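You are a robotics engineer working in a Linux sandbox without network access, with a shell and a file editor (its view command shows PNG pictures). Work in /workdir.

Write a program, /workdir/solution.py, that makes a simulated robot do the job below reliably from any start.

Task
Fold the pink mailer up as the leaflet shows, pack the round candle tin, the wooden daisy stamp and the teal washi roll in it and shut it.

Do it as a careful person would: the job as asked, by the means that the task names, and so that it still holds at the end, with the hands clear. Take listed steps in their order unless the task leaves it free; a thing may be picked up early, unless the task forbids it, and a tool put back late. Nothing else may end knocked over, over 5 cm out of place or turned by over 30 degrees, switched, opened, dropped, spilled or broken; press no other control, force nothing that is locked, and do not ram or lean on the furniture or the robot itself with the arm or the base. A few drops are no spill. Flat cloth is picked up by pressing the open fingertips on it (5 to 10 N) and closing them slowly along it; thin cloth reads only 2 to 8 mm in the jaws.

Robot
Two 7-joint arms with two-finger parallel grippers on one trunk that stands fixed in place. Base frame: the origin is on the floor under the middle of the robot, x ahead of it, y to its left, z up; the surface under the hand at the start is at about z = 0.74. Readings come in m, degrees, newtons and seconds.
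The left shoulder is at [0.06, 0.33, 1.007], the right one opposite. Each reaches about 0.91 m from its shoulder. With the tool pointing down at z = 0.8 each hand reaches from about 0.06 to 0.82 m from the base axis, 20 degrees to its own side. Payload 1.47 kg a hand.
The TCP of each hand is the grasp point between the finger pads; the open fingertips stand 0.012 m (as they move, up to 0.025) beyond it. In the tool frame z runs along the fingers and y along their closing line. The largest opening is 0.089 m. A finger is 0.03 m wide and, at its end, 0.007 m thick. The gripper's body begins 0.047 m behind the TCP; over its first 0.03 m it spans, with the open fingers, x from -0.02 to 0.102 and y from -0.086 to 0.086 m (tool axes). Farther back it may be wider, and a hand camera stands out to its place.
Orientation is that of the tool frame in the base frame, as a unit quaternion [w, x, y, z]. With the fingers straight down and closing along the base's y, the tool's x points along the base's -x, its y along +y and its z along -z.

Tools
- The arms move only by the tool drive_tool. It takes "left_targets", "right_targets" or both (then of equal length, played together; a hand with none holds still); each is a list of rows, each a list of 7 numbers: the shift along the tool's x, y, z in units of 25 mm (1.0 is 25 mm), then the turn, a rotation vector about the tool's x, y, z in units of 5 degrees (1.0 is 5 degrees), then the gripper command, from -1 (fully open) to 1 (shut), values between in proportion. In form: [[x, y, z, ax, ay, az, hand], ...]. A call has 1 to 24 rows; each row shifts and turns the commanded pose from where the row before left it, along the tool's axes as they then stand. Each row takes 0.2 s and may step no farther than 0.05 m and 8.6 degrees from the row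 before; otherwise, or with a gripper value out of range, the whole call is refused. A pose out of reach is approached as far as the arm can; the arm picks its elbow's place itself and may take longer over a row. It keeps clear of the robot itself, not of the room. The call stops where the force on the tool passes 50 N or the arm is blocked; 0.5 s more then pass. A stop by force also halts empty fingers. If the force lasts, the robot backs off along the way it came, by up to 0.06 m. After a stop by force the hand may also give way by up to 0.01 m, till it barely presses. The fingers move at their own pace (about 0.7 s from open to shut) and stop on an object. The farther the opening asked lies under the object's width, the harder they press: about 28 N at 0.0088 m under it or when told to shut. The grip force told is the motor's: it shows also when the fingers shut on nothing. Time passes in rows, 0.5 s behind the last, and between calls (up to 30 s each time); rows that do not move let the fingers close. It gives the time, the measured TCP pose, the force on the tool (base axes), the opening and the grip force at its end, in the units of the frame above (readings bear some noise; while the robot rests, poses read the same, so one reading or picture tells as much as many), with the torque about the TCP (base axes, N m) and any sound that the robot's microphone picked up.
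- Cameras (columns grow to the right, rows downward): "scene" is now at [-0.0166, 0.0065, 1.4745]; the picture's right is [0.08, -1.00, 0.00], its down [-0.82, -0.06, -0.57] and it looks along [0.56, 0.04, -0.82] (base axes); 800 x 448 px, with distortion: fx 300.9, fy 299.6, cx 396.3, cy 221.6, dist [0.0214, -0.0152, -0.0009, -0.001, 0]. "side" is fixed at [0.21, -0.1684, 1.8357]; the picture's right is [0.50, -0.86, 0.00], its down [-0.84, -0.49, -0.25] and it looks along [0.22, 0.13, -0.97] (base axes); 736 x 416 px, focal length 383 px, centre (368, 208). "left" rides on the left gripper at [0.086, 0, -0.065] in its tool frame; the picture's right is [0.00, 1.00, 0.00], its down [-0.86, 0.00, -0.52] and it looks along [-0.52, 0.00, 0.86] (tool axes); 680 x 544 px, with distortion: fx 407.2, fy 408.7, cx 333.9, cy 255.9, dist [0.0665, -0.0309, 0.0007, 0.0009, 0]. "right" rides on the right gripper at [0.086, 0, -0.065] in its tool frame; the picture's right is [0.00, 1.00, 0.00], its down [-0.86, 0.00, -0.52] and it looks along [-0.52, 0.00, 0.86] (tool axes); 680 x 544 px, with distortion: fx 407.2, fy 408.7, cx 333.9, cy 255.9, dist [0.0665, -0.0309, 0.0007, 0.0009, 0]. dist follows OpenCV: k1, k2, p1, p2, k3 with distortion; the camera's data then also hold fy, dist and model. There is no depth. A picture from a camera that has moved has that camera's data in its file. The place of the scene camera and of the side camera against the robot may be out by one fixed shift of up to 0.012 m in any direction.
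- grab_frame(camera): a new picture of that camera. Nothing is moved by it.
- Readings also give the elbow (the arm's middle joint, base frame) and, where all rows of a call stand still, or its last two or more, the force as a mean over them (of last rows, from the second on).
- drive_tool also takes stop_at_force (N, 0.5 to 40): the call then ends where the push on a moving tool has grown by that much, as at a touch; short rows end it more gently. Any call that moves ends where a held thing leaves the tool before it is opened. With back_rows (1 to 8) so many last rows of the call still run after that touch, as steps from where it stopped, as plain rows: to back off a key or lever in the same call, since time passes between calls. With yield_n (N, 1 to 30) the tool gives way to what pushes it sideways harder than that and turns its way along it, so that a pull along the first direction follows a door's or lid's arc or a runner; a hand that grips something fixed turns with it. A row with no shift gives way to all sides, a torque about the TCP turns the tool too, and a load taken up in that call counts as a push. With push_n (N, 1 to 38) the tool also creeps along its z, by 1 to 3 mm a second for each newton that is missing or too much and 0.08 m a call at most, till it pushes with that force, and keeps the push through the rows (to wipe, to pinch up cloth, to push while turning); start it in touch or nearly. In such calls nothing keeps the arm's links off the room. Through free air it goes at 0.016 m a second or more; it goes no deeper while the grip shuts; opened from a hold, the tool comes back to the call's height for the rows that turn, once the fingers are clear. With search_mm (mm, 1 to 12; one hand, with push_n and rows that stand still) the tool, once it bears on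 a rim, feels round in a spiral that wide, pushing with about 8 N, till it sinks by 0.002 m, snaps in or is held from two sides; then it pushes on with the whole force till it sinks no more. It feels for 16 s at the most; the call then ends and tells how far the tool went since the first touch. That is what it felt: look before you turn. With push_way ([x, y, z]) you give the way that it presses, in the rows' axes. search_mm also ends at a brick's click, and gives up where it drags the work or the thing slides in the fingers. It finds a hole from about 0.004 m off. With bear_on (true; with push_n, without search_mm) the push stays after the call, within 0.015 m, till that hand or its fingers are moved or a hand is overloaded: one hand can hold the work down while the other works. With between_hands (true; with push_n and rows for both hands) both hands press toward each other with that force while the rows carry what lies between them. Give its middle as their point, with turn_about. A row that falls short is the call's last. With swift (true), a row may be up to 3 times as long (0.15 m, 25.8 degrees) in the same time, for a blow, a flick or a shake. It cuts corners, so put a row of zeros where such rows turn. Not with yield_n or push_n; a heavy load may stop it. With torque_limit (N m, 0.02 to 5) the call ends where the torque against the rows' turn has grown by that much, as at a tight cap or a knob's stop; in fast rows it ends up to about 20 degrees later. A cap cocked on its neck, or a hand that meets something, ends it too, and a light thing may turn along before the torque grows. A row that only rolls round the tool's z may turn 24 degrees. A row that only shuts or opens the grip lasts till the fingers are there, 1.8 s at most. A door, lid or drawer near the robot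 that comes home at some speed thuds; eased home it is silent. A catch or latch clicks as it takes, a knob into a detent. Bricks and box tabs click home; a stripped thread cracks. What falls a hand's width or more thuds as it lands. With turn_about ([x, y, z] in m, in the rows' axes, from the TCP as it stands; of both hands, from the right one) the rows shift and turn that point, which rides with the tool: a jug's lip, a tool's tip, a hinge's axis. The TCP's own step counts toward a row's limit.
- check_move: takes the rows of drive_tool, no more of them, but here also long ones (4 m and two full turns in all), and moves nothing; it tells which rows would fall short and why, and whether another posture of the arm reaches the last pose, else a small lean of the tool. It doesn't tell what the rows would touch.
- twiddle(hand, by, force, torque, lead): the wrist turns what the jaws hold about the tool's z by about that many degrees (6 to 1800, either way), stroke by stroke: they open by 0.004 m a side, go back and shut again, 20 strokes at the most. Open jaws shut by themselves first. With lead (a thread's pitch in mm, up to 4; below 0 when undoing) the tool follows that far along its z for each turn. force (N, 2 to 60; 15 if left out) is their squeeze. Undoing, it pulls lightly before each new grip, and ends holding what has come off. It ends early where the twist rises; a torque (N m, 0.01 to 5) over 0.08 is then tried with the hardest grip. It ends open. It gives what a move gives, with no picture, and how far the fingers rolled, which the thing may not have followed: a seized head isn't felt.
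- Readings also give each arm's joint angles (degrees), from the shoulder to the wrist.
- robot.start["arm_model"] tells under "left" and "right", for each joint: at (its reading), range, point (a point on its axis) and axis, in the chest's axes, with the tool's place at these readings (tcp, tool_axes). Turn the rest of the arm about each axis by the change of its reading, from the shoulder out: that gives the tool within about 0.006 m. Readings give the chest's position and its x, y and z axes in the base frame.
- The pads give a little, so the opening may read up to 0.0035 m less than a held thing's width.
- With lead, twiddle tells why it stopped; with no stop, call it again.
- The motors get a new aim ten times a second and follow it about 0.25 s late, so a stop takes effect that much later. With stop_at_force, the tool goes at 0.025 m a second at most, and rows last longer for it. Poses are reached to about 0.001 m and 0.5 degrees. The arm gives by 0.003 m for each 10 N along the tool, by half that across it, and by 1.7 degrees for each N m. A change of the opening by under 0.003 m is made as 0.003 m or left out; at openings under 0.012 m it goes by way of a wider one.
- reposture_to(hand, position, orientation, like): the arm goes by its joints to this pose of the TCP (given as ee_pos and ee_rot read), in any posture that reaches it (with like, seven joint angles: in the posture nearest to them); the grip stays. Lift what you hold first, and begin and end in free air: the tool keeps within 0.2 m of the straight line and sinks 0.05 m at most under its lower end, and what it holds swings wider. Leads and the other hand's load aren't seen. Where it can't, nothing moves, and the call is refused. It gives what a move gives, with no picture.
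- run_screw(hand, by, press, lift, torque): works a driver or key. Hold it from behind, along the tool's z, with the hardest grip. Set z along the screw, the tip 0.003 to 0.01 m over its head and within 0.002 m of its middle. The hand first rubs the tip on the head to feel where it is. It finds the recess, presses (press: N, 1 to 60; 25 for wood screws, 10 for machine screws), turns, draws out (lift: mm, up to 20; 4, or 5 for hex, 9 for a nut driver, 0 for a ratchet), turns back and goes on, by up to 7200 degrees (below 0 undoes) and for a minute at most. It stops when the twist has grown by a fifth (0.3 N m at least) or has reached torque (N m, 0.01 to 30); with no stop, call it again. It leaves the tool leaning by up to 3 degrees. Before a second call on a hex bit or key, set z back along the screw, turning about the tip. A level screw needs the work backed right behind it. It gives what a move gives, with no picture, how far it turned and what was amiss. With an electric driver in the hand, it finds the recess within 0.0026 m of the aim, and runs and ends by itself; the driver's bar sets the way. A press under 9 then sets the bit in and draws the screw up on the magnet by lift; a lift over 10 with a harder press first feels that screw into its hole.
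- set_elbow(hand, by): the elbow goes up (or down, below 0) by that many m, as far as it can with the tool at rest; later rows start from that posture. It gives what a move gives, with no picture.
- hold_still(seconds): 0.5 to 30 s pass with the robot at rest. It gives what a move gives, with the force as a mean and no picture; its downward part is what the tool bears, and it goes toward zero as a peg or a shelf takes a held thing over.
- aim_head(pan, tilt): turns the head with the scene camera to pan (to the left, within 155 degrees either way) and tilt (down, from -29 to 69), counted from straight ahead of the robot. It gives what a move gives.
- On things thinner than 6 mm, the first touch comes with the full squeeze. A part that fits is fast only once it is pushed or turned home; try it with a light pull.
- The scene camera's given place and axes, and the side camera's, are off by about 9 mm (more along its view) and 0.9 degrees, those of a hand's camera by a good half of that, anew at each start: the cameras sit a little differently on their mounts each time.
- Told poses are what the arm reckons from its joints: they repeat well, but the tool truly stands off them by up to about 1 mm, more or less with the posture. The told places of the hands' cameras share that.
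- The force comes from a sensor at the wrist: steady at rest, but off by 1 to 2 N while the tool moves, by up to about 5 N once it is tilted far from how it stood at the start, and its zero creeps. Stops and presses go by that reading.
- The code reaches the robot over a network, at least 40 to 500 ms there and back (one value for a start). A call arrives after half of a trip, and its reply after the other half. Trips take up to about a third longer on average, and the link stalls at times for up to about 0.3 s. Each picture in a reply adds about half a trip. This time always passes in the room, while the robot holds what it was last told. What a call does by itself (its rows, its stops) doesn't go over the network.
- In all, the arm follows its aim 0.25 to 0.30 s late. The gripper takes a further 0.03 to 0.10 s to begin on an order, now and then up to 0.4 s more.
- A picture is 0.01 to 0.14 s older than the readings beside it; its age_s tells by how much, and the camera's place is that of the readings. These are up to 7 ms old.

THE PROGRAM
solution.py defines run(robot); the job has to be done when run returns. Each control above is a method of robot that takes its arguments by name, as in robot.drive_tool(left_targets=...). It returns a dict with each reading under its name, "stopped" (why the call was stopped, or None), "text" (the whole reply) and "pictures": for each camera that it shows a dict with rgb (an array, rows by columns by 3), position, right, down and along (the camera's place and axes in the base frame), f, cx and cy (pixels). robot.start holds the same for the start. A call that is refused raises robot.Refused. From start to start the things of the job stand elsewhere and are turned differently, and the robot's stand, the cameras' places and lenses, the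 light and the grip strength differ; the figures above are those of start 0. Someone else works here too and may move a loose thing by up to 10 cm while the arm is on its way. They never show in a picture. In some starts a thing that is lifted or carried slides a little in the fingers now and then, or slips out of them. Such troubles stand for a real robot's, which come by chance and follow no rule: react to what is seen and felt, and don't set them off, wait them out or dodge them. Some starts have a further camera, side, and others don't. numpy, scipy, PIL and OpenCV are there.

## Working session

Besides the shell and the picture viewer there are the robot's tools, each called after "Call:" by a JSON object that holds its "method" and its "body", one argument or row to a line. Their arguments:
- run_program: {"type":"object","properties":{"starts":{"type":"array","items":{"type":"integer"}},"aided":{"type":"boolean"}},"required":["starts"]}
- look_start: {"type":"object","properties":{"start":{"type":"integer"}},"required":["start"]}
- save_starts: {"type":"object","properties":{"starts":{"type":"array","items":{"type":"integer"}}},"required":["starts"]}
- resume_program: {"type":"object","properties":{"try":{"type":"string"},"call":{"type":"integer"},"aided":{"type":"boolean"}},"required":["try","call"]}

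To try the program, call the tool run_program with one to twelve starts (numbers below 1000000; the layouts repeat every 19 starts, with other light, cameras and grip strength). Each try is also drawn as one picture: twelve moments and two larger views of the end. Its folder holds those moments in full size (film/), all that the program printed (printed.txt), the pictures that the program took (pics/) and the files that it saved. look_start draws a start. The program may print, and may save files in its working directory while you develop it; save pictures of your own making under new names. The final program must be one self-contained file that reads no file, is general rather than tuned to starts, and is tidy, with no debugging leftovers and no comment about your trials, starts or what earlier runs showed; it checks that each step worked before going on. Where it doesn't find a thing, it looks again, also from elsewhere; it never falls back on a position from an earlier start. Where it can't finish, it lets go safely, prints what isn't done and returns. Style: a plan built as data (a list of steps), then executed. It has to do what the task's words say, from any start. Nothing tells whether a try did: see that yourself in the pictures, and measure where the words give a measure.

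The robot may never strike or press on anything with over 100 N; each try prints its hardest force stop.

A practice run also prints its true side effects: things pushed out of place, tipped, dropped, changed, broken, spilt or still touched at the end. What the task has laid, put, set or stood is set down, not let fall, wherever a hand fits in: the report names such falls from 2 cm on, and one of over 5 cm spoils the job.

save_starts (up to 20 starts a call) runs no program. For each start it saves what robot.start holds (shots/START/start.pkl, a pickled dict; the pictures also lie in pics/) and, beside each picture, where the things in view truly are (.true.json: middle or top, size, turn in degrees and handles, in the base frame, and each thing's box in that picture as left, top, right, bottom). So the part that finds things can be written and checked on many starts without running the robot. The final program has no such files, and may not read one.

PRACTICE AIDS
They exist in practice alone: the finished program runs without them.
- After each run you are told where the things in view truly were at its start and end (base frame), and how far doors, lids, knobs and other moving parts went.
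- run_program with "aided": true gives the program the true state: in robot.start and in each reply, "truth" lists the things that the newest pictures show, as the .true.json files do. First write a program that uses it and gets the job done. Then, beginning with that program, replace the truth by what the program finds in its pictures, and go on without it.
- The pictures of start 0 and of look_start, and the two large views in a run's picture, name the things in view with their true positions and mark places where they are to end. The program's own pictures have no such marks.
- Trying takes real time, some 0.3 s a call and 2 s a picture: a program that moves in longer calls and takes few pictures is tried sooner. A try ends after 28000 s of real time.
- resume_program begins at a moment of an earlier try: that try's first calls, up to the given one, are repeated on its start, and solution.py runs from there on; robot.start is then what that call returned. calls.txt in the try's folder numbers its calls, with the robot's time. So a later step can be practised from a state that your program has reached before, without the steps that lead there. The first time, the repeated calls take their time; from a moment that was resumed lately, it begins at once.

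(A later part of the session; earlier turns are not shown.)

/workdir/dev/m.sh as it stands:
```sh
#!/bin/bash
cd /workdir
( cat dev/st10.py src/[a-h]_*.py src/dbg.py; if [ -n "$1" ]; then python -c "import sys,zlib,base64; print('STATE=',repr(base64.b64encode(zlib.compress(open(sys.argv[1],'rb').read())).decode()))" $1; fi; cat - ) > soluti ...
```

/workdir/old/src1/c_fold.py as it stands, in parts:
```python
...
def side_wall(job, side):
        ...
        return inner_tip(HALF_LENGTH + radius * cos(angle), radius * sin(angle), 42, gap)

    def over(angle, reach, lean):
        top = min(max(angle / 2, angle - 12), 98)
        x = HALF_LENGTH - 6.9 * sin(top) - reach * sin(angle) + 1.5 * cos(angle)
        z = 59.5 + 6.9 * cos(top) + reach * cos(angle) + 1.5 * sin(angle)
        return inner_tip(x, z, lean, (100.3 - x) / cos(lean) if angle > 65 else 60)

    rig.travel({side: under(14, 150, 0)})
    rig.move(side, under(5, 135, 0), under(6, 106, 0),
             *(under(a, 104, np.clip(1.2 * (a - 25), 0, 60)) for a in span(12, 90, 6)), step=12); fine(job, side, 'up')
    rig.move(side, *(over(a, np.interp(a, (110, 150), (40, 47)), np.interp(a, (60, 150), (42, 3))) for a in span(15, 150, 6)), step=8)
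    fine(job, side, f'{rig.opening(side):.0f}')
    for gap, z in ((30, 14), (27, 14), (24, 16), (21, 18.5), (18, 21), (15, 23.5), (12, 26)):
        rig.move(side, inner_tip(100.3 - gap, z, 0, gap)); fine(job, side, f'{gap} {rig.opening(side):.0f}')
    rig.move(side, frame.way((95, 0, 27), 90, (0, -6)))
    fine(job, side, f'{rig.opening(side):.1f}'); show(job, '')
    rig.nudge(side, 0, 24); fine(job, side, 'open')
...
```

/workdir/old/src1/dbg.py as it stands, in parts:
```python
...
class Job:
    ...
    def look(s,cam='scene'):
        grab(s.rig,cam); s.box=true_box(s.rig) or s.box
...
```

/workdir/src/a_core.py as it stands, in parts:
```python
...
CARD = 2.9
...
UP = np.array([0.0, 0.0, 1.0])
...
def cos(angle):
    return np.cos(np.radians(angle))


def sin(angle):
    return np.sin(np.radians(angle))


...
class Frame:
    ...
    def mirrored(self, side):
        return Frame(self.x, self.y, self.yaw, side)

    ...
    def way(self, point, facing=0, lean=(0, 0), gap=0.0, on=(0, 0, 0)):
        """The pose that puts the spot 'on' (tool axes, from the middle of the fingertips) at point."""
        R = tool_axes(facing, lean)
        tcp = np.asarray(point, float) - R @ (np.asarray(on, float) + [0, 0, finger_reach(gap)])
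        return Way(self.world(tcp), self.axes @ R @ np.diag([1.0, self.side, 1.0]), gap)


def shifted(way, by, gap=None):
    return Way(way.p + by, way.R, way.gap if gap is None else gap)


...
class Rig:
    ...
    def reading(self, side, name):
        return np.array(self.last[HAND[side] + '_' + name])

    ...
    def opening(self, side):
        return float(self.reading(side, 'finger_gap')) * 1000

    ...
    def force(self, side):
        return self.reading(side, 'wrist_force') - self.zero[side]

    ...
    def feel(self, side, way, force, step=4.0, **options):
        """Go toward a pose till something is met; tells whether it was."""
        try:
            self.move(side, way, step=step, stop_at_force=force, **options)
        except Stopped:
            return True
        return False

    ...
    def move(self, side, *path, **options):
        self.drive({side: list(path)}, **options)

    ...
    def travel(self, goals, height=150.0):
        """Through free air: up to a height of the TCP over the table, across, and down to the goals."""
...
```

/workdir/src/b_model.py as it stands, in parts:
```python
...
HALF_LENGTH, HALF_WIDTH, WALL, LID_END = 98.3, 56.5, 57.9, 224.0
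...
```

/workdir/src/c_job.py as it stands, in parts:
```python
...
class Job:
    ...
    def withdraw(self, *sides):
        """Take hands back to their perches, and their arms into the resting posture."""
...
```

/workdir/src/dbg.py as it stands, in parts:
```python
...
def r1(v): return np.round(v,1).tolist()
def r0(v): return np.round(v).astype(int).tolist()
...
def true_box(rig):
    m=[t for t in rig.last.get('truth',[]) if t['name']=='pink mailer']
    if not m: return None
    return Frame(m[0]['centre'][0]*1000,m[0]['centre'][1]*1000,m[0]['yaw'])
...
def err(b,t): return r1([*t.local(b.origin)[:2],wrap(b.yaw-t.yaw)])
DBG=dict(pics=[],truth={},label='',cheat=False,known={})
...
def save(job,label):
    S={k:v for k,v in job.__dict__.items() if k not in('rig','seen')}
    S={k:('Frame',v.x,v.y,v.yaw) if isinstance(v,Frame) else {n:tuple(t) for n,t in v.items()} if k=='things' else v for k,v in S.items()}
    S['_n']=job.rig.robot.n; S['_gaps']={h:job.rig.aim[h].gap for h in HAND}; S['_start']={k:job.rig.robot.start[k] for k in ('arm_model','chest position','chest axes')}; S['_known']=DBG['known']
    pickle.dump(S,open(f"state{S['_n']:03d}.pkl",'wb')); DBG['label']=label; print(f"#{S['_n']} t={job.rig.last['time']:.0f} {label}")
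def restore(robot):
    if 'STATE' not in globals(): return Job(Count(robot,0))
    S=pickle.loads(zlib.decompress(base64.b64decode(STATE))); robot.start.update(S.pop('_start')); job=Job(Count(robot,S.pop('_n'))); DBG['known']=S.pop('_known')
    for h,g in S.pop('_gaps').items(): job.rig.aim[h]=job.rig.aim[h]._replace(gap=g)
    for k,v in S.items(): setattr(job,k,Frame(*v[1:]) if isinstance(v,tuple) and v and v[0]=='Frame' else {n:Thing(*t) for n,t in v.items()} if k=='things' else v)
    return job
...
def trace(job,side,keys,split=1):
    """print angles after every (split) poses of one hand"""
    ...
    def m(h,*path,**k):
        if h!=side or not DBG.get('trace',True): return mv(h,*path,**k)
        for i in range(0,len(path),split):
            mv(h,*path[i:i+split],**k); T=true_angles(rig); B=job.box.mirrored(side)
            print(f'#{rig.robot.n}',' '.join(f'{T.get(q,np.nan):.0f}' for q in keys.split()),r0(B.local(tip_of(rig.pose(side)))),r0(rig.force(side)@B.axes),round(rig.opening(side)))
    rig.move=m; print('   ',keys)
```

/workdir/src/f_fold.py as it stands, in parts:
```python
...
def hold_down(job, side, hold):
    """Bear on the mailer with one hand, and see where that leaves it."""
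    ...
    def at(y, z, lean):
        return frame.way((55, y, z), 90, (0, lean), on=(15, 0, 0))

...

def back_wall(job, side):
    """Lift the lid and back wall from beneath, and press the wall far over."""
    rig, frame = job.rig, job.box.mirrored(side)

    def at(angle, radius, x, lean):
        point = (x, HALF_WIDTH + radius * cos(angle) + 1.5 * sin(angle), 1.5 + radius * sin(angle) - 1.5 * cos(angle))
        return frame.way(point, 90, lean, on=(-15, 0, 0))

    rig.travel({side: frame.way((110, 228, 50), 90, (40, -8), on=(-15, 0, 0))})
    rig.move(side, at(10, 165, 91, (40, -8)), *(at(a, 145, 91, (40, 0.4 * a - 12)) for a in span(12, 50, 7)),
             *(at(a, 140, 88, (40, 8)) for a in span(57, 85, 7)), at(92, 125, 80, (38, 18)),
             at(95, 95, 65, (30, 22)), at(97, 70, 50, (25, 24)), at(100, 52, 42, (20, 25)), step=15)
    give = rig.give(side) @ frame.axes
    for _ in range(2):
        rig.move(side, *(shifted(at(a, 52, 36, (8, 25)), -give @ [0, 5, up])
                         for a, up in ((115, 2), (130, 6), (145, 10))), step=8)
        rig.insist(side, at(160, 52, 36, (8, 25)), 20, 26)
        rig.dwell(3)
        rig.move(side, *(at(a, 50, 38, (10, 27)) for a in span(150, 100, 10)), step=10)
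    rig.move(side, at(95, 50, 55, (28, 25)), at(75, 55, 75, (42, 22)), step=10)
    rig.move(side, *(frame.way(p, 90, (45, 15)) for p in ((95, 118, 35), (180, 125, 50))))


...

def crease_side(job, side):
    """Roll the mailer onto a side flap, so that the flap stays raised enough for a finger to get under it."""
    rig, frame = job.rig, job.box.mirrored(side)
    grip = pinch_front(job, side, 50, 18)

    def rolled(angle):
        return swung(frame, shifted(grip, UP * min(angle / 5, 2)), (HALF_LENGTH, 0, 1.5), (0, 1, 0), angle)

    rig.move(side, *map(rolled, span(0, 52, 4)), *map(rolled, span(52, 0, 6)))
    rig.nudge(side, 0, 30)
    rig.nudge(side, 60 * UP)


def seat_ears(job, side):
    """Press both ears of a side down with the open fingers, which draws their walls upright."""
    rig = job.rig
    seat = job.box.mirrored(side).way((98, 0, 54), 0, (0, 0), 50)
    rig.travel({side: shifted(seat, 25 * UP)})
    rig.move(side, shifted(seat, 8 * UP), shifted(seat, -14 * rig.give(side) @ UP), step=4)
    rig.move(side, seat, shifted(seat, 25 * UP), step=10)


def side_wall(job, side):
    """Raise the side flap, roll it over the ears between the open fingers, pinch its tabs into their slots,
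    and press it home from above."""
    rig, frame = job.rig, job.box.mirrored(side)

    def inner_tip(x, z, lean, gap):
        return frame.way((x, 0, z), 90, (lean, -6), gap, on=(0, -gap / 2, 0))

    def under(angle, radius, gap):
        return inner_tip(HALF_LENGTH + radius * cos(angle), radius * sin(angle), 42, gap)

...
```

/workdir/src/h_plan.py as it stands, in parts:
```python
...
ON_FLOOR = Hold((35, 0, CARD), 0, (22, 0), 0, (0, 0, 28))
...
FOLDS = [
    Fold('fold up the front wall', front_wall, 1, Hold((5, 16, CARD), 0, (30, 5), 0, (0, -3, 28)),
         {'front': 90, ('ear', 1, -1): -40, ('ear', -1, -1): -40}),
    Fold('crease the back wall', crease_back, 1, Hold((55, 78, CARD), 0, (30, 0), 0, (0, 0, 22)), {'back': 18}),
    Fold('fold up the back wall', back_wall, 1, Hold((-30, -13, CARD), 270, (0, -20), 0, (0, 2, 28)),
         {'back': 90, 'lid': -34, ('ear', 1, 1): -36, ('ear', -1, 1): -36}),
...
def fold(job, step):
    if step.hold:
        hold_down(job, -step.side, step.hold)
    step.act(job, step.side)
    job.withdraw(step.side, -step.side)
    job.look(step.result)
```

Call:
{"method": "resume_program", "body": {
  "try": "071_start10",
  "call": 193,
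  "aided": true
}}

```text
start 10: the program ran to its end; ended at 450 s after 35 calls; force stops 0; side effects: wj mailer is still touched; picture: runs/073_start10/film.png
truly, at the start (base frame, m): pink mailer middle [0.484, -0.014, 0.741], turned -90.0 degrees; round candle tin middle [0.559, -0.463, 0.751], turned 125.0 degrees; pink mailer inside top [0.488, -0.014, 0.743], turned -90.0 degrees; wooden daisy stamp middle [0.558, 0.318, 0.749], turned 98.0 degrees; washi roll middle [0.74, -0.199, 0.748], turned 161.0 degrees; pink mailer left outer wall middle [0.483, 0.114, 0.741], turned to -0.0 degrees (shut 90.0, open 0.0); pink mailer left wall top middle [0.483, 0.146, 0.741], turned to 0.0 degrees (shut 90.0, open 0.0); pink mailer left front ear middle [0.399, 0.106, 0.741], turned to -0.0 degrees (shut 90.0, open 0.0); pink mailer left inner wall middle [0.483, 0.178, 0.741], turned to 0.0 degrees (shut 90.0, open 0.0); pink mailer right inner wall middle [0.485, -0.205, 0.741], turned to 0.0 degrees (shut 90.0, open 0.0); washi roll middle [0.47, 0.26, 0.748], turned 0.0 degrees; pink mailer left back ear middle [0.567, 0.106, 0.741], turned to 0.0 degrees (shut 90.0, open 0.0); pink mailer right wall top middle [0.484, -0.174, 0.741], turned to 0.0 degrees (shut 90.0, open 0.0); pink mailer right front ear middle [0.4, -0.134, 0.741], turned to -0.0 degrees (shut 90.0, open 0.0); pink mailer front wall middle [0.399, -0.014, 0.741], turned to 0.0 degrees (shut 90.0, open 0.0); pink mailer right outer wall middle [0.484, -0.141, 0.741], turned to -0.0 degrees (shut 90.0, open 0.0)
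truly, at the end (base frame, m): pink mailer middle [0.494, -0.069, 0.741], turned -91.0 degrees; round candle tin middle [0.559, -0.463, 0.751], turned 125.0 degrees; pink mailer inside top [0.498, -0.069, 0.743], turned -91.0 degrees; wooden daisy stamp middle [0.558, 0.318, 0.749], turned 98.0 degrees; washi roll middle [0.73, -0.297, 0.748], turned 157.0 degrees; pink mailer right inner wall middle [0.492, -0.179, 0.805], turned to 67.6 degrees (shut 90.0, open 0.0); pink mailer left front ear middle [0.463, 0.032, 0.77], turned to 77.6 degrees (shut 90.0, open 0.0); pink mailer left back ear middle [0.532, 0.028, 0.772], turned to 81.6 degrees (shut 90.0, open 0.0); pink mailer right wall top middle [0.491, -0.205, 0.79], turned to 36.6 degrees (shut 90.0, open 0.0); pink mailer front wall middle [0.437, -0.068, 0.77], turned to 88.2 degrees (shut 90.0, open 0.0); pink mailer back wall middle [0.554, -0.071, 0.77], turned to 82.5 degrees (shut 90.0, open 0.0); pink mailer right front ear middle [0.459, -0.166, 0.77], turned to 85.2 degrees (shut 90.0, open 0.0); pink mailer right back ear middle [0.527, -0.168, 0.772], turned to 83.7 degrees (shut 90.0, open 0.0); pink mailer right outer wall middle [0.491, -0.186, 0.764], turned to 50.7 degrees (shut 90.0, open 0.0); pink mailer left outer wall middle [0.497, 0.058, 0.742], turned to 0.1 degrees (shut 90.0, open 0.0); pink mailer right lid wing middle [0.592, -0.18, 0.841], turned to 0.8 degrees (shut 90.0, open 0.0)
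truly, parts that move: pink mailer left outer wall turns from 90 (shut) to 0 (open) degrees: -0 at the start, -0 to 0.1 on the way, 0.1 at the end; pink mailer left wall top turns from 90 (shut) to 0 (open) degrees: 0 at the start, 0 to 0 on the way, -0 at the end; pink mailer left front ear turns from 90 (shut) to 0 (open) degrees: -0 at the start, -0 to 77.6 on the way, 77.6 at the end; pink mailer left inner wall turns from 90 (shut) to 0 (open) degrees: 0 at the start, 0 to 0 on the way, -0 at the end; pink mailer right inner wall turns from 90 (shut) to 0 (open) degrees: 0 at the start, 0 to 119.4 on the way, 67.6 at the end; pink mailer left back ear turns from 90 (shut) to 0 (open) degrees: 0 at the start, 0 to 81.6 on the way, 81.6 at the end; pink mailer right wall top turns from 90 (shut) to 0 (open) degrees: 0 at the start, 0 to 70.7 on the way, 36.6 at the end; pink mailer right front ear turns from 90 (shut) to 0 (open) degrees: -0 at the start, -0 to 90.1 on the way, 85.2 at the end
 #199 [494, -69, -91] err [0.0, -2.4, -0.6] F=89 B=77 
    oR tR iR F B eRF eRB
#201 6 1 1 92 83 84 83 [98, -5, 52] [2, -6, 16] 51
#204 14 1 nan 91 78 84 84 [98, -1, 79] [0, 0, -1] 49
#206 28 2 2 90 78 84 84 [197, 0, 32] [0, 0, 0] 0
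#207 45 5 4 89 78 85 84 [183, 1, 62] [0, 0, -1] 20
#208 66 6 6 88 78 87 84 [159, 2, 78] [1, 0, 0] 49
#209 88 6 6 88 78 89 89 [121, 2, 84] [1, 0, 0] 60
#210 90 20 13 88 78 90 90 [98, 2, 80] [2, 1, 1] 60
#211 90 43 13 88 78 90 92 [83, 2, 68] [2, -1, 1] 60
#212 90 65 14 88 78 90 96 [76, 1, 55] [0, -1, 2] 57
#213 90 71 34 88 79 90 97 [75, 1, 42] [0, 0, 2] 52
#214 90 67 62 88 79 90 94 [78, 1, 29] [-1, 1, 2] 45
#215 89 63 88 88 80 89 90 [84, 1, 18] [1, 1, 4] 32
#216 89 62 95 88 80 89 90 [86, 1, 14] [0, 0, 3] 29
#217 89 62 98 88 80 89 90 [87, 1, 14] [0, 1, 1] 27
#218 89 61 101 88 80 89 90 [88, 0, 15] [2, -2, 0] 24
#219 89 61 105 88 81 90 90 [89, 1, 17] [2, -2, 0] 21
#220 89 60 108 88 81 90 89 [91, 1, 20] [1, -1, 0] 18
#221 90 60 111 88 81 90 89 [93, 1, 23] [1, 0, -1] 15
#222 90 60 117 88 81 90 90 [94, 1, 24] [2, -1, -2] 11
#223 90 60 119 88 81 90 90 [95, 1, 25] [1, -2, -3] 9
#224 89 56 110 88 82 90 89 [94, 2, 25] [-1, 1, 1] 24
#225 58 38 71 88 82 86 84 [94, 1, 72] [0, 0, 0] 24
#226 51 38 72 88 82 85 84 [95, 2, 70] [0, 0, 0] 0
#227 52 37 81 88 82 85 86 [93, 2, 62] [-1, 0, 32] 0
#228 51 37 68 88 82 85 84 [95, 1, 80] [0, 0, 0] 0
```

```bash
cd /workdir && python - <<'E'
p='src/f_fold.py'; s=open(p).read()
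a=s.index('def seat_ears'); b=s.index('def side_wall')
s=s[:a]+'''def right_back_wall(job, side):
    """Push the back wall upright again, or its ears would stand too high for the side to roll over them."""
    rig, frame = job.rig, job.box.mirrored(side)
    way_in = [frame.way(point, 90, (45, 15)) for point in ((180, 125, 50), (95, 118, 35))]
    way_in += [behind_wall(frame, angle, 48, 70, (42, 22)) for angle in (65, 80)]
    rig.travel({side: way_in[0]})
    rig.move(side, *way_in[1:], behind_wall(frame, 94, 48, 70, (42, 22)), step=10)
    rig.move(side, *way_in[::-1], step=25)


'''+s[b:]
s=s.replace('''    seat_ears(job, side)
    rig.travel({side: under(14, 150, 0)}, 105)
''','''    if job.angles.get(('outer', -side), 0) < 80:
        right_back_wall(job, side)
    rig.travel({side: under(14, 150, 0)}, 80)
''')
s=s.replace('''def back_wall(job, side):''','''def behind_wall(frame, angle, radius, x, lean):
    """The pose with the fingers' edge on the outer face of the back wall, or of the lid in line with it."""
    point = (x, HALF_WIDTH + radius * cos(angle) + 1.5 * sin(angle), 1.5 + radius * sin(angle) - 1.5 * cos(angle))
    return frame.way(point, 90, lean, on=(-15, 0, 0))


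def back_wall(job, side):''')
s=s.replace('''    def at(angle, radius, x, lean):
        point = (x, HALF_WIDTH + radius * cos(angle) + 1.5 * sin(angle), 1.5 + radius * sin(angle) - 1.5 * cos(angle))
        return frame.way(point, 90, lean, on=(-15, 0, 0))
''','''    def at(*pose):
        return behind_wall(frame, *pose)
''')
open(p,'w').write(s)
E
dev/m.sh runs/071_start10/state193.pkl <<'E'
@guarded
def run(robot):
    job=restore(robot); rig=job.rig; st=FOLDS[8]
    hold_down(job,-1,st.hold); trace(job,1,'oR tR iR F B eRF eRB lid wR',4)
    st.act(job,1)
E
```

```text
(no output)
```

Call:
{"method": "resume_program", "body": {
  "try": "071_start10",
  "call": 193,
  "aided": true
}}

```text
start 10: the program ran to its end; ended at 431 s after 23 calls; force stops 1, the hardest at 50 N; side effects: wj mailer right side is still touched; wj mailer right inner is still touched; wj mailer front is still touched; picture: runs/074_start10/film.png
truly, at the start (base frame, m): pink mailer middle [0.484, -0.014, 0.741], turned -90.0 degrees; round candle tin middle [0.559, -0.463, 0.751], turned 125.0 degrees; pink mailer inside top [0.488, -0.014, 0.743], turned -90.0 degrees; wooden daisy stamp middle [0.558, 0.318, 0.749], turned 98.0 degrees; washi roll middle [0.74, -0.199, 0.748], turned 161.0 degrees; pink mailer left outer wall middle [0.483, 0.114, 0.741], turned to -0.0 degrees (shut 90.0, open 0.0); pink mailer left wall top middle [0.483, 0.146, 0.741], turned to 0.0 degrees (shut 90.0, open 0.0); pink mailer left front ear middle [0.399, 0.106, 0.741], turned to -0.0 degrees (shut 90.0, open 0.0); pink mailer left inner wall middle [0.483, 0.178, 0.741], turned to 0.0 degrees (shut 90.0, open 0.0); pink mailer right inner wall middle [0.485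, -0.205, 0.741], turned to 0.0 degrees (shut 90.0, open 0.0); washi roll middle [0.47, 0.26, 0.748], turned 0.0 degrees; pink mailer left back ear middle [0.567, 0.106, 0.741], turned to 0.0 degrees (shut 90.0, open 0.0); pink mailer right wall top middle [0.484, -0.174, 0.741], turned to 0.0 degrees (shut 90.0, open 0.0); pink mailer right front ear middle [0.4, -0.134, 0.741], turned to -0.0 degrees (shut 90.0, open 0.0); pink mailer front wall middle [0.399, -0.014, 0.741], turned to 0.0 degrees (shut 90.0, open 0.0); pink mailer right outer wall middle [0.484, -0.141, 0.741], turned to -0.0 degrees (shut 90.0, open 0.0)
truly, at the end (base frame, m): pink mailer middle [0.515, -0.066, 0.741], turned -88.0 degrees; round candle tin middle [0.559, -0.463, 0.751], turned 125.0 degrees; pink mailer inside top [0.519, -0.066, 0.743], turned -88.0 degrees; wooden daisy stamp middle [0.558, 0.318, 0.749], turned 98.0 degrees; washi roll middle [0.73, -0.297, 0.748], turned 157.0 degrees; pink mailer right front ear middle [0.486, -0.162, 0.77], turned to 89.4 degrees (shut 90.0, open 0.0); pink mailer right inner wall middle [0.518, -0.146, 0.774], turned to 64.4 degrees (shut 90.0, open 0.0); pink mailer right outer wall middle [0.519, -0.165, 0.771], turned to 88.6 degrees (shut 90.0, open 0.0); pink mailer right wall top middle [0.519, -0.162, 0.8], turned to 90.6 degrees (shut 90.0, open 0.0); pink mailer left front ear middle [0.479, 0.033, 0.77], turned to 77.6 degrees (shut 90.0, open 0.0); pink mailer front wall middle [0.458, -0.068, 0.77], turned to 87.8 degrees (shut 90.0, open 0.0); pink mailer right back ear middle [0.552, -0.16, 0.771], turned to 89.3 degrees (shut 90.0, open 0.0); pink mailer left back ear middle [0.546, 0.034, 0.771], turned to 81.5 degrees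 (shut 90.0, open 0.0); pink mailer left outer wall middle [0.511, 0.062, 0.742], turned to 0.0 degrees (shut 90.0, open 0.0); pink mailer back wall middle [0.574, -0.064, 0.771], turned to 86.5 degrees (shut 90.0, open 0.0); pink mailer left wall top middle [0.51, 0.094, 0.742], turned to -0.0 degrees (shut 90.0, open 0.0)
truly, parts that move: pink mailer left outer wall turns from 90 (shut) to 0 (open) degrees: -0 at the start, -0 to 0.1 on the way, 0 at the end; pink mailer left wall top turns from 90 (shut) to 0 (open) degrees: 0 at the start, 0 to 0 on the way, -0 at the end; pink mailer left front ear turns from 90 (shut) to 0 (open) degrees: -0 at the start, -0 to 77.6 on the way, 77.6 at the end; pink mailer left inner wall turns from 90 (shut) to 0 (open) degrees: 0 at the start, 0 to 0 on the way, -0 at the end; pink mailer right inner wall turns from 90 (shut) to 0 (open) degrees: 0 at the start, 0 to 71.6 on the way, 64.4 at the end; pink mailer left back ear turns from 90 (shut) to 0 (open) degrees: 0 at the start, 0 to 81.6 on the way, 81.5 at the end; pink mailer right wall top turns from 90 (shut) to 0 (open) degrees: 0 at the start, 0 to 98.5 on the way, 90.6 at the end; pink mailer right front ear turns from 90 (shut) to 0 (open) degrees: -0 at the start, -0 to 90 on the way, 89.4 at the end
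 #199 [494, -69, -91] err [-0.1, -2.5, -0.6] F=89 B=77 
    oR tR iR F B eRF eRB lid wR
#201 1 1 1 89 92 84 82 nan 34 [79, 79, 50] [13, 13, 6] 0
#202 nan 1 1 89 89 nan nan -31 17 [179, 124, 49] [0, 0, 0] 0
#204 7 15 15 89 88 84 nan -31 nan [202, 0, 34] [8, -2, 3] 0
#205 28 17 14 89 88 84 nan -31 nan [185, 0, 64] [4, -3, 2] 21
#206 56 16 12 88 87 86 nan -31 nan [159, 1, 79] [2, -1, 1] 50
#207 83 12 9 88 87 89 89 nan nan [121, 1, 84] [1, 0, 0] 60
#208 90 17 13 88 87 90 90 nan nan [98, 1, 81] [2, 0, 1] 60
#209 90 37 16 88 87 90 90 nan nan [84, 1, 69] [1, 0, 2] 60
#210 90 62 15 88 87 90 90 nan nan [76, 1, 56] [0, -1, 2] 57
#211 89 90 13 88 87 89 89 nan nan [76, 1, 42] [0, -1, 1] 52
#212 90 98 28 88 87 90 90 nan nan [77, 1, 31] [0, 0, 3] 46
#213 89 98 59 88 87 90 89 nan nan [83, -1, 19] [-1, 0, 2] 34
#214 89 98 62 88 87 89 89 nan nan [83, 0, 17] [-3, -1, 4] 31
#215 89 98 63 88 87 89 89 nan nan [82, 0, 16] [-5, -1, 4] 30
TROUBLE stopped in row 1 (left hand): the force on the tool passed its limit at 50 N (the readings are from after the stop); the commanded pose is now the measured one ['side_wall', 'm', 'move', '_d2', 'drive']
```

```bash
cd /workdir && tail -12 runs/074_start10/calls.txt | cut -c1-200; ls runs/074_start10/film runs/074_start10/pics | head -40; cat dev/mont.py
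```

```text
205 413.7 s drive_tool
206 415.2 s drive_tool
207 416.8 s drive_tool
208 418.5 s drive_tool
209 420.0 s drive_tool
210 421.6 s drive_tool
211 423.6 s drive_tool
212 425.7 s drive_tool
213 427.2 s drive_tool
214 428.7 s drive_tool
215 430.2 s drive_tool
216 431.3 s drive_tool
runs/074_start10/film:
00_389s.png
01_389s.png
02_389s.png
03_389s.png
04_389s.png
05_397s.png
06_397s.png
07_419s.png
08_419s.png
09_419s.png
10_431s.png
11_431s.png

runs/074_start10/pics:
232_scene.json
232_scene.png
237_right.json
237_right.png
238_scene.json
238_scene.png
import sys,cv2,numpy as np
out=sys.argv[1]; cols=int(sys.argv[2]); w=int(sys.argv[3]); fs=sys.argv[4:]
L=[]
for f in fs:
    i=cv2.imread(f); i=cv2.resize(i,(w,int(i.shape[0]*w/i.shape[1])),interpolation=cv2.INTER_AREA if w<i.shape[1] else cv2.INTER_CUBIC)
    cv2.putText(i,'/'.join(f.split('/')[-3::2])[:-4],(4,16),0,0.5,(0,255,0),1); L.append(i)
h=max(i.shape[0] for i in L)
L=[np.vstack([i,np.zeros((h-i.shape[0],w,3),np.uint8)]) for i in L]
while len(L)%cols: L.append(np.zeros_like(L[0]))
cv2.imwrite(out,np.vstack([np.hstack(L[i:i+cols]) for i in range(0,len(L),cols)]))
```

View /workdir/runs/074_start10/film.png

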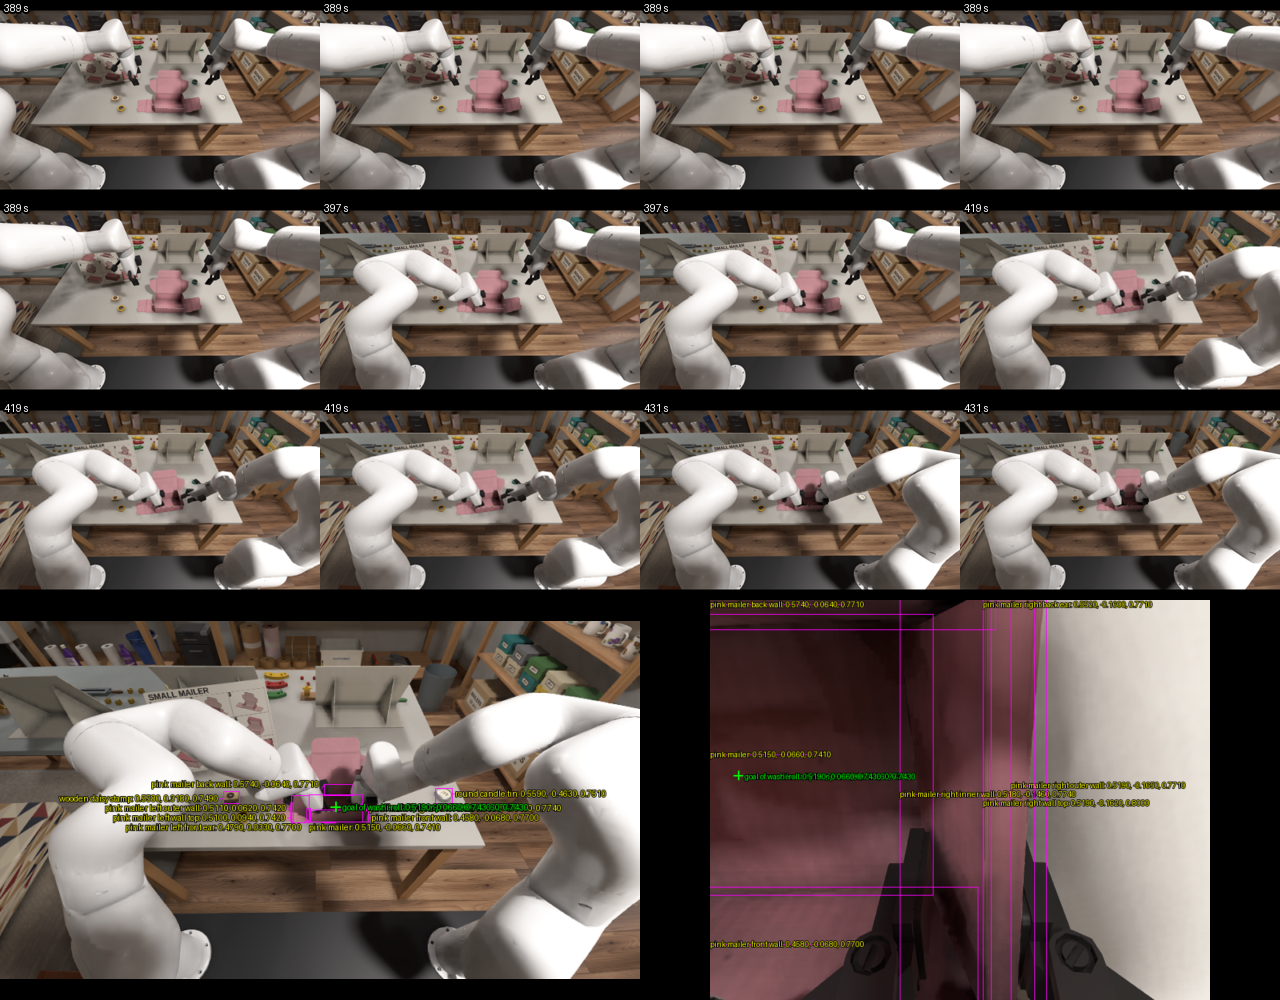

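```bash
cd /workdir && for f in $(grep -l "click" runs/0[0-6]*/printed.txt | tail -4); do echo == $f; grep -n -B14 -A5 "click" $f | cut -c1-150 | head -34; done
```

```text
== runs/057_start10/printed.txt
3-   >> right joints allow a turn about the tool's z of: [190.0, -210.0]
4-20 20.8 [89.0, 89.5, 74.0] [90.0, -1.3, 22.7] [0.5, -4.0, 1.7]
5-   >> right joints allow a turn about the tool's z of: [190.0, -200.0]
6-16 18.9 [88.9, 83.2, 83.4] [91.2, -1.2, 23.1] [-1.0, -3.3, 1.1]
7-   >> right joints allow a turn about the tool's z of: [190.0, -200.0]
8-12 13.2 [89.5, 70.9, 103.4] [94.0, -1.0, 23.9] [-1.5, -1.5, 2.1]
9-   >> right joints allow a turn about the tool's z of: [190.0, -200.0]
10-0 9.2 [90.0, 70.5, 109.5] [95.4, -0.9, 24.0] [-0.6, -3.6, 5.0]
11-#119  | F=84 B=84 eLF=-40 eRF=90 eRB=90 oR=90 tR=70 iR=110 | ([0, 0, 1], 0.0, 0) L[-42, -2, 8][-1, 0, 28] R[95, -1, 24][-1, -4, 5]
12-   >> right joints allow a turn about the tool's z of: [190.0, -200.0]
13-open [89.7, 73.1, 105.9] [95.4, -1.3, 24.2] [-0.0, -0.4, -0.1]
14-   >> right joints allow a turn about the tool's z of: [190.0, -200.0]
15-   >> right joints allow a turn about the tool's z of: [190.0, -200.0]
16-   >> right joints allow a turn about the tool's z of: [190.0, -200.0]
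17:   >> heard: click, click
18-0 [89.5, 80.7, 98.5] [95.2, 0.2, 61.5] [-0.0, -0.9, 2.7]
19-#123  | tR=81 iR=98 |  L[-42, -2, 8][-1, 0, 28] R[95, 0, 62][0, -1, 3]
20-   >> right joints allow a turn about the tool's z of: [190.0, -200.0]
21-10 [89.6, 80.7, 98.5] [95.0, 0.3, 61.3] [-1.0, -0.5, 11.0]
22-#124  | F=88 B=88 |  L[-42, -2, 8][-1, 0, 28] R[95, 0, 61][-1, 0, 11]
== runs/061_start10/printed.txt
1-up [88.8, 5.9, 5.2] [121.0, 0.6, 83.6] [0.4, -0.4, 0.3]
2-34 [90.3, 99.1, 49.8] [83.7, 0.2, 17.5] [-0.1, -1.9, 1.9]
3-30 30 [90.3, 99.0, 56.9] [85.7, 0.2, 13.7] [0.0, -1.3, 1.8]
4-27 28 [90.2, 98.9, 59.3] [86.6, -0.4, 13.7] [0.0, -1.1, 0.5]
5-24 25 [89.0, 96.5, 64.2] [88.2, -0.4, 14.2] [-1.6, -2.0, -2.1]
6-   >> stopped in row 1 (left hand): the held thing left the tool; the commanded pose is now the measured onetime: 376.4
7-21 22 [89.3, 85.0, 78.5] [89.3, -0.2, 18.7] [2.0, -1.5, 1.8]
8-18 19 [88.9, 82.4, 84.5] [90.5, -0.1, 20.6] [1.5, -1.5, 0.4]
9-15 17 [89.0, 77.3, 92.3] [92.3, -0.3, 22.7] [-0.3, -1.4, -0.8]
10:   >> heard: click, click
11-   >> stopped in row 1 (left hand): the held thing left the tool; the commanded pose is now the measured onetime: 381.6
12:   >> heard: click, click
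13-12 11 [89.6, 80.5, 98.7] [94.6, -0.2, 25.7] [0.9, -1.5, 0.4]
14-9.7 [89.7, 80.9, 99.5] [94.7, -0.6, 26.5] [0.7, -1.5, 0.5]
15-#180  | F=90 B=89 eLF=90 eRF=90 eLB=90 oL=90 oR=90 tL=81 iL=100 iR=87 | ([0, 0, 2], 0.0, 0) L[-95, -1, 26][-1, -1, 0] R[36, -1, 8][0, 0, 0]
16-open [89.6, 81.0, 98.2] [95.2, -0.3, 26.6] [1.0, -1.3, 0.4]
17-#184 pressed | tL=92 iL=88 |  L[-95, 0, 61][2, -2, 27] R[36, -1, 8][0, 0, 0]
```

```bash
cd /workdir && python - <<'E'
p='src/f_fold.py'; s=open(p).read()
a=s.index('def right_back_wall'); b=s.index('def side_wall')
s=s[:a]+s[b:]
s=s.replace('''    if job.angles.get(('outer', -side), 0) < 80:
        right_back_wall(job, side)
    rig.travel({side: under(14, 150, 0)}, 80)
''','''    rig.travel({side: under(14, 150, 0)})
''')
s=s.replace('''def behind_wall(frame, angle, radius, x, lean):
    """The pose with the fingers' edge on the outer face of the back wall, or of the lid in line with it."""
    point = (x, HALF_WIDTH + radius * cos(angle) + 1.5 * sin(angle), 1.5 + radius * sin(angle) - 1.5 * cos(angle))
    return frame.way(point, 90, lean, on=(-15, 0, 0))


''','')
s=s.replace('''    def at(*pose):
        return behind_wall(frame, *pose)
''','''    def at(angle, radius, x, lean):
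        point = (x, HALF_WIDTH + radius * cos(angle) + 1.5 * sin(angle), 1.5 + radius * sin(angle) - 1.5 * cos(angle))
        return frame.way(point, 90, lean, on=(-15, 0, 0))
''')
s=s.replace('''def crease_side(job, side):''','''def right_back_wall(job, side):
    """Push the back wall upright again, or its ears would stand too high for the sides to roll over them."""
    rig, frame = job.rig, job.box.mirrored(side)

    def at(x, behind):
        return frame.way((x, HALF_WIDTH + CARD / 2 + 7 + behind, 28), 180, (55, 0))

    rig.travel({side: shifted(at(150, 18), 30 * UP)})
    rig.move(side, at(125, 18), at(84, 18), step=12)
    rig.feel(side, at(84, -6), 9, 2)
    rig.move(side, at(84, 14), at(125, 18), shifted(at(150, 18), 30 * UP), step=15)


def crease_side(job, side):''')
open(p,'w').write(s)
p='src/dbg.py'; s=open(p).read()
s=s.replace("round(rig.opening(side)))\n","round(rig.opening(side)),r1(rig.reading(side,'wrist_torque')@B.axes),r0(rig.force(-side)@B.axes),err(job.box,true_box(rig)) if true_box(rig) else '')\n")
open(p,'w').write(s)
E
dev/m.sh runs/071_start10/state182.pkl <<'E'
@guarded
def run(robot):
    job=restore(robot); rig=job.rig
    hold_down(job,-1,ON_FLOOR); trace(job,1,'oR tR iR F B eRF eRB lid wR',8)
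    right_back_wall(job,1); DBG['trace']=False; job.withdraw(1,-1); job.look({'back':89})
    fold(job,FOLDS[7]); save(job,'side')
    st=FOLDS[8]; hold_down(job,-1,st.hold); DBG['trace']=True
    st.act(job,1)
E
```

```text
(no output)
```

Call:
{"method": "resume_program", "body": {
  "try": "071_start10",
  "call": 182,
  "aided": true
}}

```text
start 10: the program ran to its end; ended at 478 s after 58 calls; force stops 0; side effects: wj mailer is still touched; picture: runs/075_start10/film.png
truly, at the start (base frame, m): pink mailer middle [0.484, -0.014, 0.741], turned -90.0 degrees; round candle tin middle [0.559, -0.463, 0.751], turned 125.0 degrees; pink mailer inside top [0.488, -0.014, 0.743], turned -90.0 degrees; wooden daisy stamp middle [0.558, 0.318, 0.749], turned 98.0 degrees; washi roll middle [0.74, -0.199, 0.748], turned 161.0 degrees; pink mailer left outer wall middle [0.483, 0.114, 0.741], turned to -0.0 degrees (shut 90.0, open 0.0); pink mailer left wall top middle [0.483, 0.146, 0.741], turned to 0.0 degrees (shut 90.0, open 0.0); pink mailer left front ear middle [0.399, 0.106, 0.741], turned to -0.0 degrees (shut 90.0, open 0.0); pink mailer left inner wall middle [0.483, 0.178, 0.741], turned to 0.0 degrees (shut 90.0, open 0.0); pink mailer right inner wall middle [0.485, -0.205, 0.741], turned to 0.0 degrees (shut 90.0, open 0.0); washi roll middle [0.47, 0.26, 0.748], turned 0.0 degrees; pink mailer left back ear middle [0.567, 0.106, 0.741], turned to 0.0 degrees (shut 90.0, open 0.0); pink mailer right wall top middle [0.484, -0.174, 0.741], turned to 0.0 degrees (shut 90.0, open 0.0); pink mailer right front ear middle [0.4, -0.134, 0.741], turned to -0.0 degrees (shut 90.0, open 0.0); pink mailer front wall middle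 [0.399, -0.014, 0.741], turned to 0.0 degrees (shut 90.0, open 0.0); pink mailer right outer wall middle [0.484, -0.141, 0.741], turned to -0.0 degrees (shut 90.0, open 0.0)
truly, at the end (base frame, m): pink mailer middle [0.492, -0.069, 0.741], turned -91.0 degrees; round candle tin middle [0.559, -0.463, 0.751], turned 125.0 degrees; pink mailer inside top [0.496, -0.069, 0.743], turned -91.0 degrees; wooden daisy stamp middle [0.558, 0.318, 0.749], turned 98.0 degrees; washi roll middle [0.73, -0.297, 0.748], turned 157.0 degrees; pink mailer right inner wall middle [0.489, -0.177, 0.805], turned to 71.7 degrees (shut 90.0, open 0.0); pink mailer left front ear middle [0.461, 0.032, 0.77], turned to 77.6 degrees (shut 90.0, open 0.0); pink mailer left back ear middle [0.53, 0.029, 0.772], turned to 81.6 degrees (shut 90.0, open 0.0); pink mailer right wall top middle [0.489, -0.203, 0.791], turned to 34.5 degrees (shut 90.0, open 0.0); pink mailer front wall middle [0.434, -0.068, 0.77], turned to 87.8 degrees (shut 90.0, open 0.0); pink mailer back wall middle [0.552, -0.071, 0.77], turned to 82.3 degrees (shut 90.0, open 0.0); pink mailer right front ear middle [0.457, -0.165, 0.77], turned to 84.9 degrees (shut 90.0, open 0.0); pink mailer right back ear middle [0.525, -0.168, 0.772], turned to 83.7 degrees (shut 90.0, open 0.0); pink mailer right outer wall middle [0.489, -0.185, 0.764], turned to 51.7 degrees (shut 90.0, open 0.0); pink mailer left outer wall middle [0.495, 0.058, 0.742], turned to 0.1 degrees (shut 90.0, open 0.0); pink mailer right lid wing middle [0.59, -0.18, 0.841], turned to 1.3 degrees (shut 90.0, open 0.0)
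truly, parts that move: pink mailer left outer wall turns from 90 (shut) to 0 (open) degrees: -0 at the start, -0 to 3.9 on the way, 0.1 at the end; pink mailer left wall top turns from 90 (shut) to 0 (open) degrees: 0 at the start, 0 to 0 on the way, -0 at the end; pink mailer left front ear turns from 90 (shut) to 0 (open) degrees: -0 at the start, -75.2 to 158.5 on the way, 77.6 at the end; pink mailer left inner wall turns from 90 (shut) to 0 (open) degrees: 0 at the start, 0 to 0 on the way, -0 at the end; pink mailer right inner wall turns from 90 (shut) to 0 (open) degrees: 0 at the start, 0 to 121.4 on the way, 71.7 at the end; pink mailer left back ear turns from 90 (shut) to 0 (open) degrees: 0 at the start, -67 to 157.8 on the way, 81.6 at the end; pink mailer right wall top turns from 90 (shut) to 0 (open) degrees: 0 at the start, 0 to 68.2 on the way, 34.5 at the end; pink mailer right front ear turns from 90 (shut) to 0 (open) degrees: -0 at the start, -75.2 to 164.1 on the way, 84.9 at the end
 #188 [492, -69, -91] err [0.8, -2.3, 0.1] F=87 B=76 
    oR tR iR F B eRF eRB lid wR
#191 0 0 nan 87 77 84 84 nan 0 [90, 84, 27] [6, 0, 0] 0 [0.0, 0.3, -0.2] [-2, -1, 29] [1.7, -3.3, -0.9]
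#192 0 0 -0 87 92 84 86 nan -1 [90, 63, 28] [5, 6, -1] 0 [0.1, -0.0, -0.0] [-1, -1, 28] [1.7, -1.3, 0.1]
#193 0 0 -0 87 77 nan 84 nan 1 [150, 82, 57] [-1, 0, -1] 0 [-0.0, 0.0, 0.0] [-2, 0, 28] [1.8, -2.3, 0.1]
 #200 [492, -68, -91] err [-1.2, -2.0, -0.0]  
 #211 [492, -69, -91] err [-1.5, -1.8, -0.6] oR=21 
#211 t=424 side
 #217 [492, -69, -91] err [-0.6, -2.4, -0.5] F=89 
#219 46 5 4 89 77 85 83 nan nan [183, 1, 63] [0, 0, -1] 20 [0.0, 0.0, 0.0] [2, 1, 27] [-0.6, -2.4, -0.5]
#220 88 6 6 88 77 89 89 nan 1 [120, 1, 84] [1, 0, 0] 60 [0.0, 0.1, 0.0] [2, 1, 28] [-0.6, -2.4, -0.5]
#221 90 42 13 88 77 90 93 nan 1 [83, 1, 69] [2, 1, 1] 60 [-0.0, 0.1, 0.0] [1, 1, 27] [-0.6, -2.4, -0.5]
#222 90 68 36 88 78 90 98 nan nan [75, 1, 42] [0, 0, 3] 52 [-0.0, 0.1, 0.0] [2, 1, 28] [-0.6, -2.4, -0.5]
#223 90 56 94 88 78 90 92 nan nan [83, 1, 21] [2, 1, 6] 32 [-0.1, 0.0, 0.0] [2, 1, 27] [-0.6, -2.4, -0.5]
#224 89 55 100 88 79 89 90 nan nan [85, 1, 16] [1, 0, 4] 30 [-0.0, 0.0, 0.0] [1, 1, 27] [-0.6, -2.4, -0.5]
#225 89 55 104 88 79 89 89 nan nan [86, 1, 15] [1, 1, 3] 27 [0.0, 0.0, 0.0] [1, 1, 27] [-0.6, -2.4, -0.5]
#226 89 55 108 88 79 89 89 nan nan [88, 1, 15] [0, 3, 0] 24 [0.1, 0.1, 0.0] [1, 1, 28] [-0.6, -2.4, -0.5]
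#227 90 53 111 88 80 90 89 nan nan [89, 0, 18] [-1, 1, 0] 21 [0.0, 0.0, 0.0] [1, 1, 28] [-0.6, -2.4, -0.5]
#228 90 54 113 88 80 90 89 nan nan [91, 0, 19] [0, -2, -2] 18 [0.0, 0.0, 0.0] [1, 1, 28] [0.4, -2.4, -0.5]
#231 90 54 118 88 81 90 90 nan nan [92, 0, 23] [0, 2, 0] 14 [0.1, 0.0, 0.0] [-1, -4, 32] [0.4, -2.4, -0.5]
#234 90 56 120 88 81 90 90 nan nan [94, -1, 25] [0, -2, -2] 12 [-0.0, -0.0, 0.0] [-1, -5, 32] [-0.6, -2.4, -0.5]
#235 90 58 121 88 81 90 90 nan nan [95, 0, 25] [2, -3, 0] 9 [-0.1, -0.2, 0.1] [-1, -5, 32] [-0.6, -2.4, -0.5]
#236 89 54 111 88 81 90 89 nan nan [94, 1, 26] [-1, 1, 1] 24 [0.0, 0.0, -0.0] [-1, -5, 32] [-0.6, -2.4, -0.5]
#237 57 36 75 88 81 86 84 nan 1 [94, 0, 71] [0, 0, 0] 24 [0.0, -0.0, 0.0] [-1, -5, 32] [-0.6, -2.4, -0.5]
#238 52 35 74 88 81 85 84 nan 1 [95, 0, 70] [0, 0, 0] 0 [0.0, 0.0, 0.0] [-1, -5, 32] [-0.6, -2.4, -0.5]
#239 53 35 84 88 82 85 87 nan 1 [92, 0, 62] [-2, -2, 32] 0 [-0.4, 0.1, -0.0] [-1, -4, 31] [-0.6, -2.4, -0.5]
#240 52 34 72 88 82 85 84 nan 1 [94, 0, 81] [0, 0, 0] 0 [0.1, -0.0, 0.0] [-1, -5, 32] [-0.6, -2.4, -0.5]
```

```bash
cd /workdir && python - <<'E'
p='src/f_fold.py'; s=open(p).read()
s=s.replace("7 + behind, 28), 180, (55, 0))","7 + behind, 21), 180, (58, 0))")
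s=s.replace('''    rig.move(side, at(125, 18), at(84, 18), step=12)
    rig.feel(side, at(84, -6), 9, 2)
    rig.move(side, at(84, 14), at(125, 18), shifted(at(150, 18), 30 * UP), step=15)
''','''    rig.move(side, at(125, 16), at(94, 16), step=12)
    rig.feel(side, at(94, -6), 7, 2)
    rig.move(side, at(94, 8), at(125, 10), shifted(at(150, 18), 30 * UP), step=15)
''')
open(p,'w').write(s)
E
dev/m.sh runs/071_start10/state182.pkl <<'E'
@guarded
def run(robot):
    job=restore(robot); rig=job.rig
    hold_down(job,-1,ON_FLOOR); trace(job,1,'oR tR iR F B eRF eRB',8)
    right_back_wall(job,1); DBG['trace']=False; job.withdraw(1,-1); job.look({'back':89})
    fold(job,FOLDS[7]); save(job,'side')
    st=FOLDS[8]; hold_down(job,-1,st.hold); DBG['trace']=True
    st.act(job,1)
E
```

```text
(no output)
```

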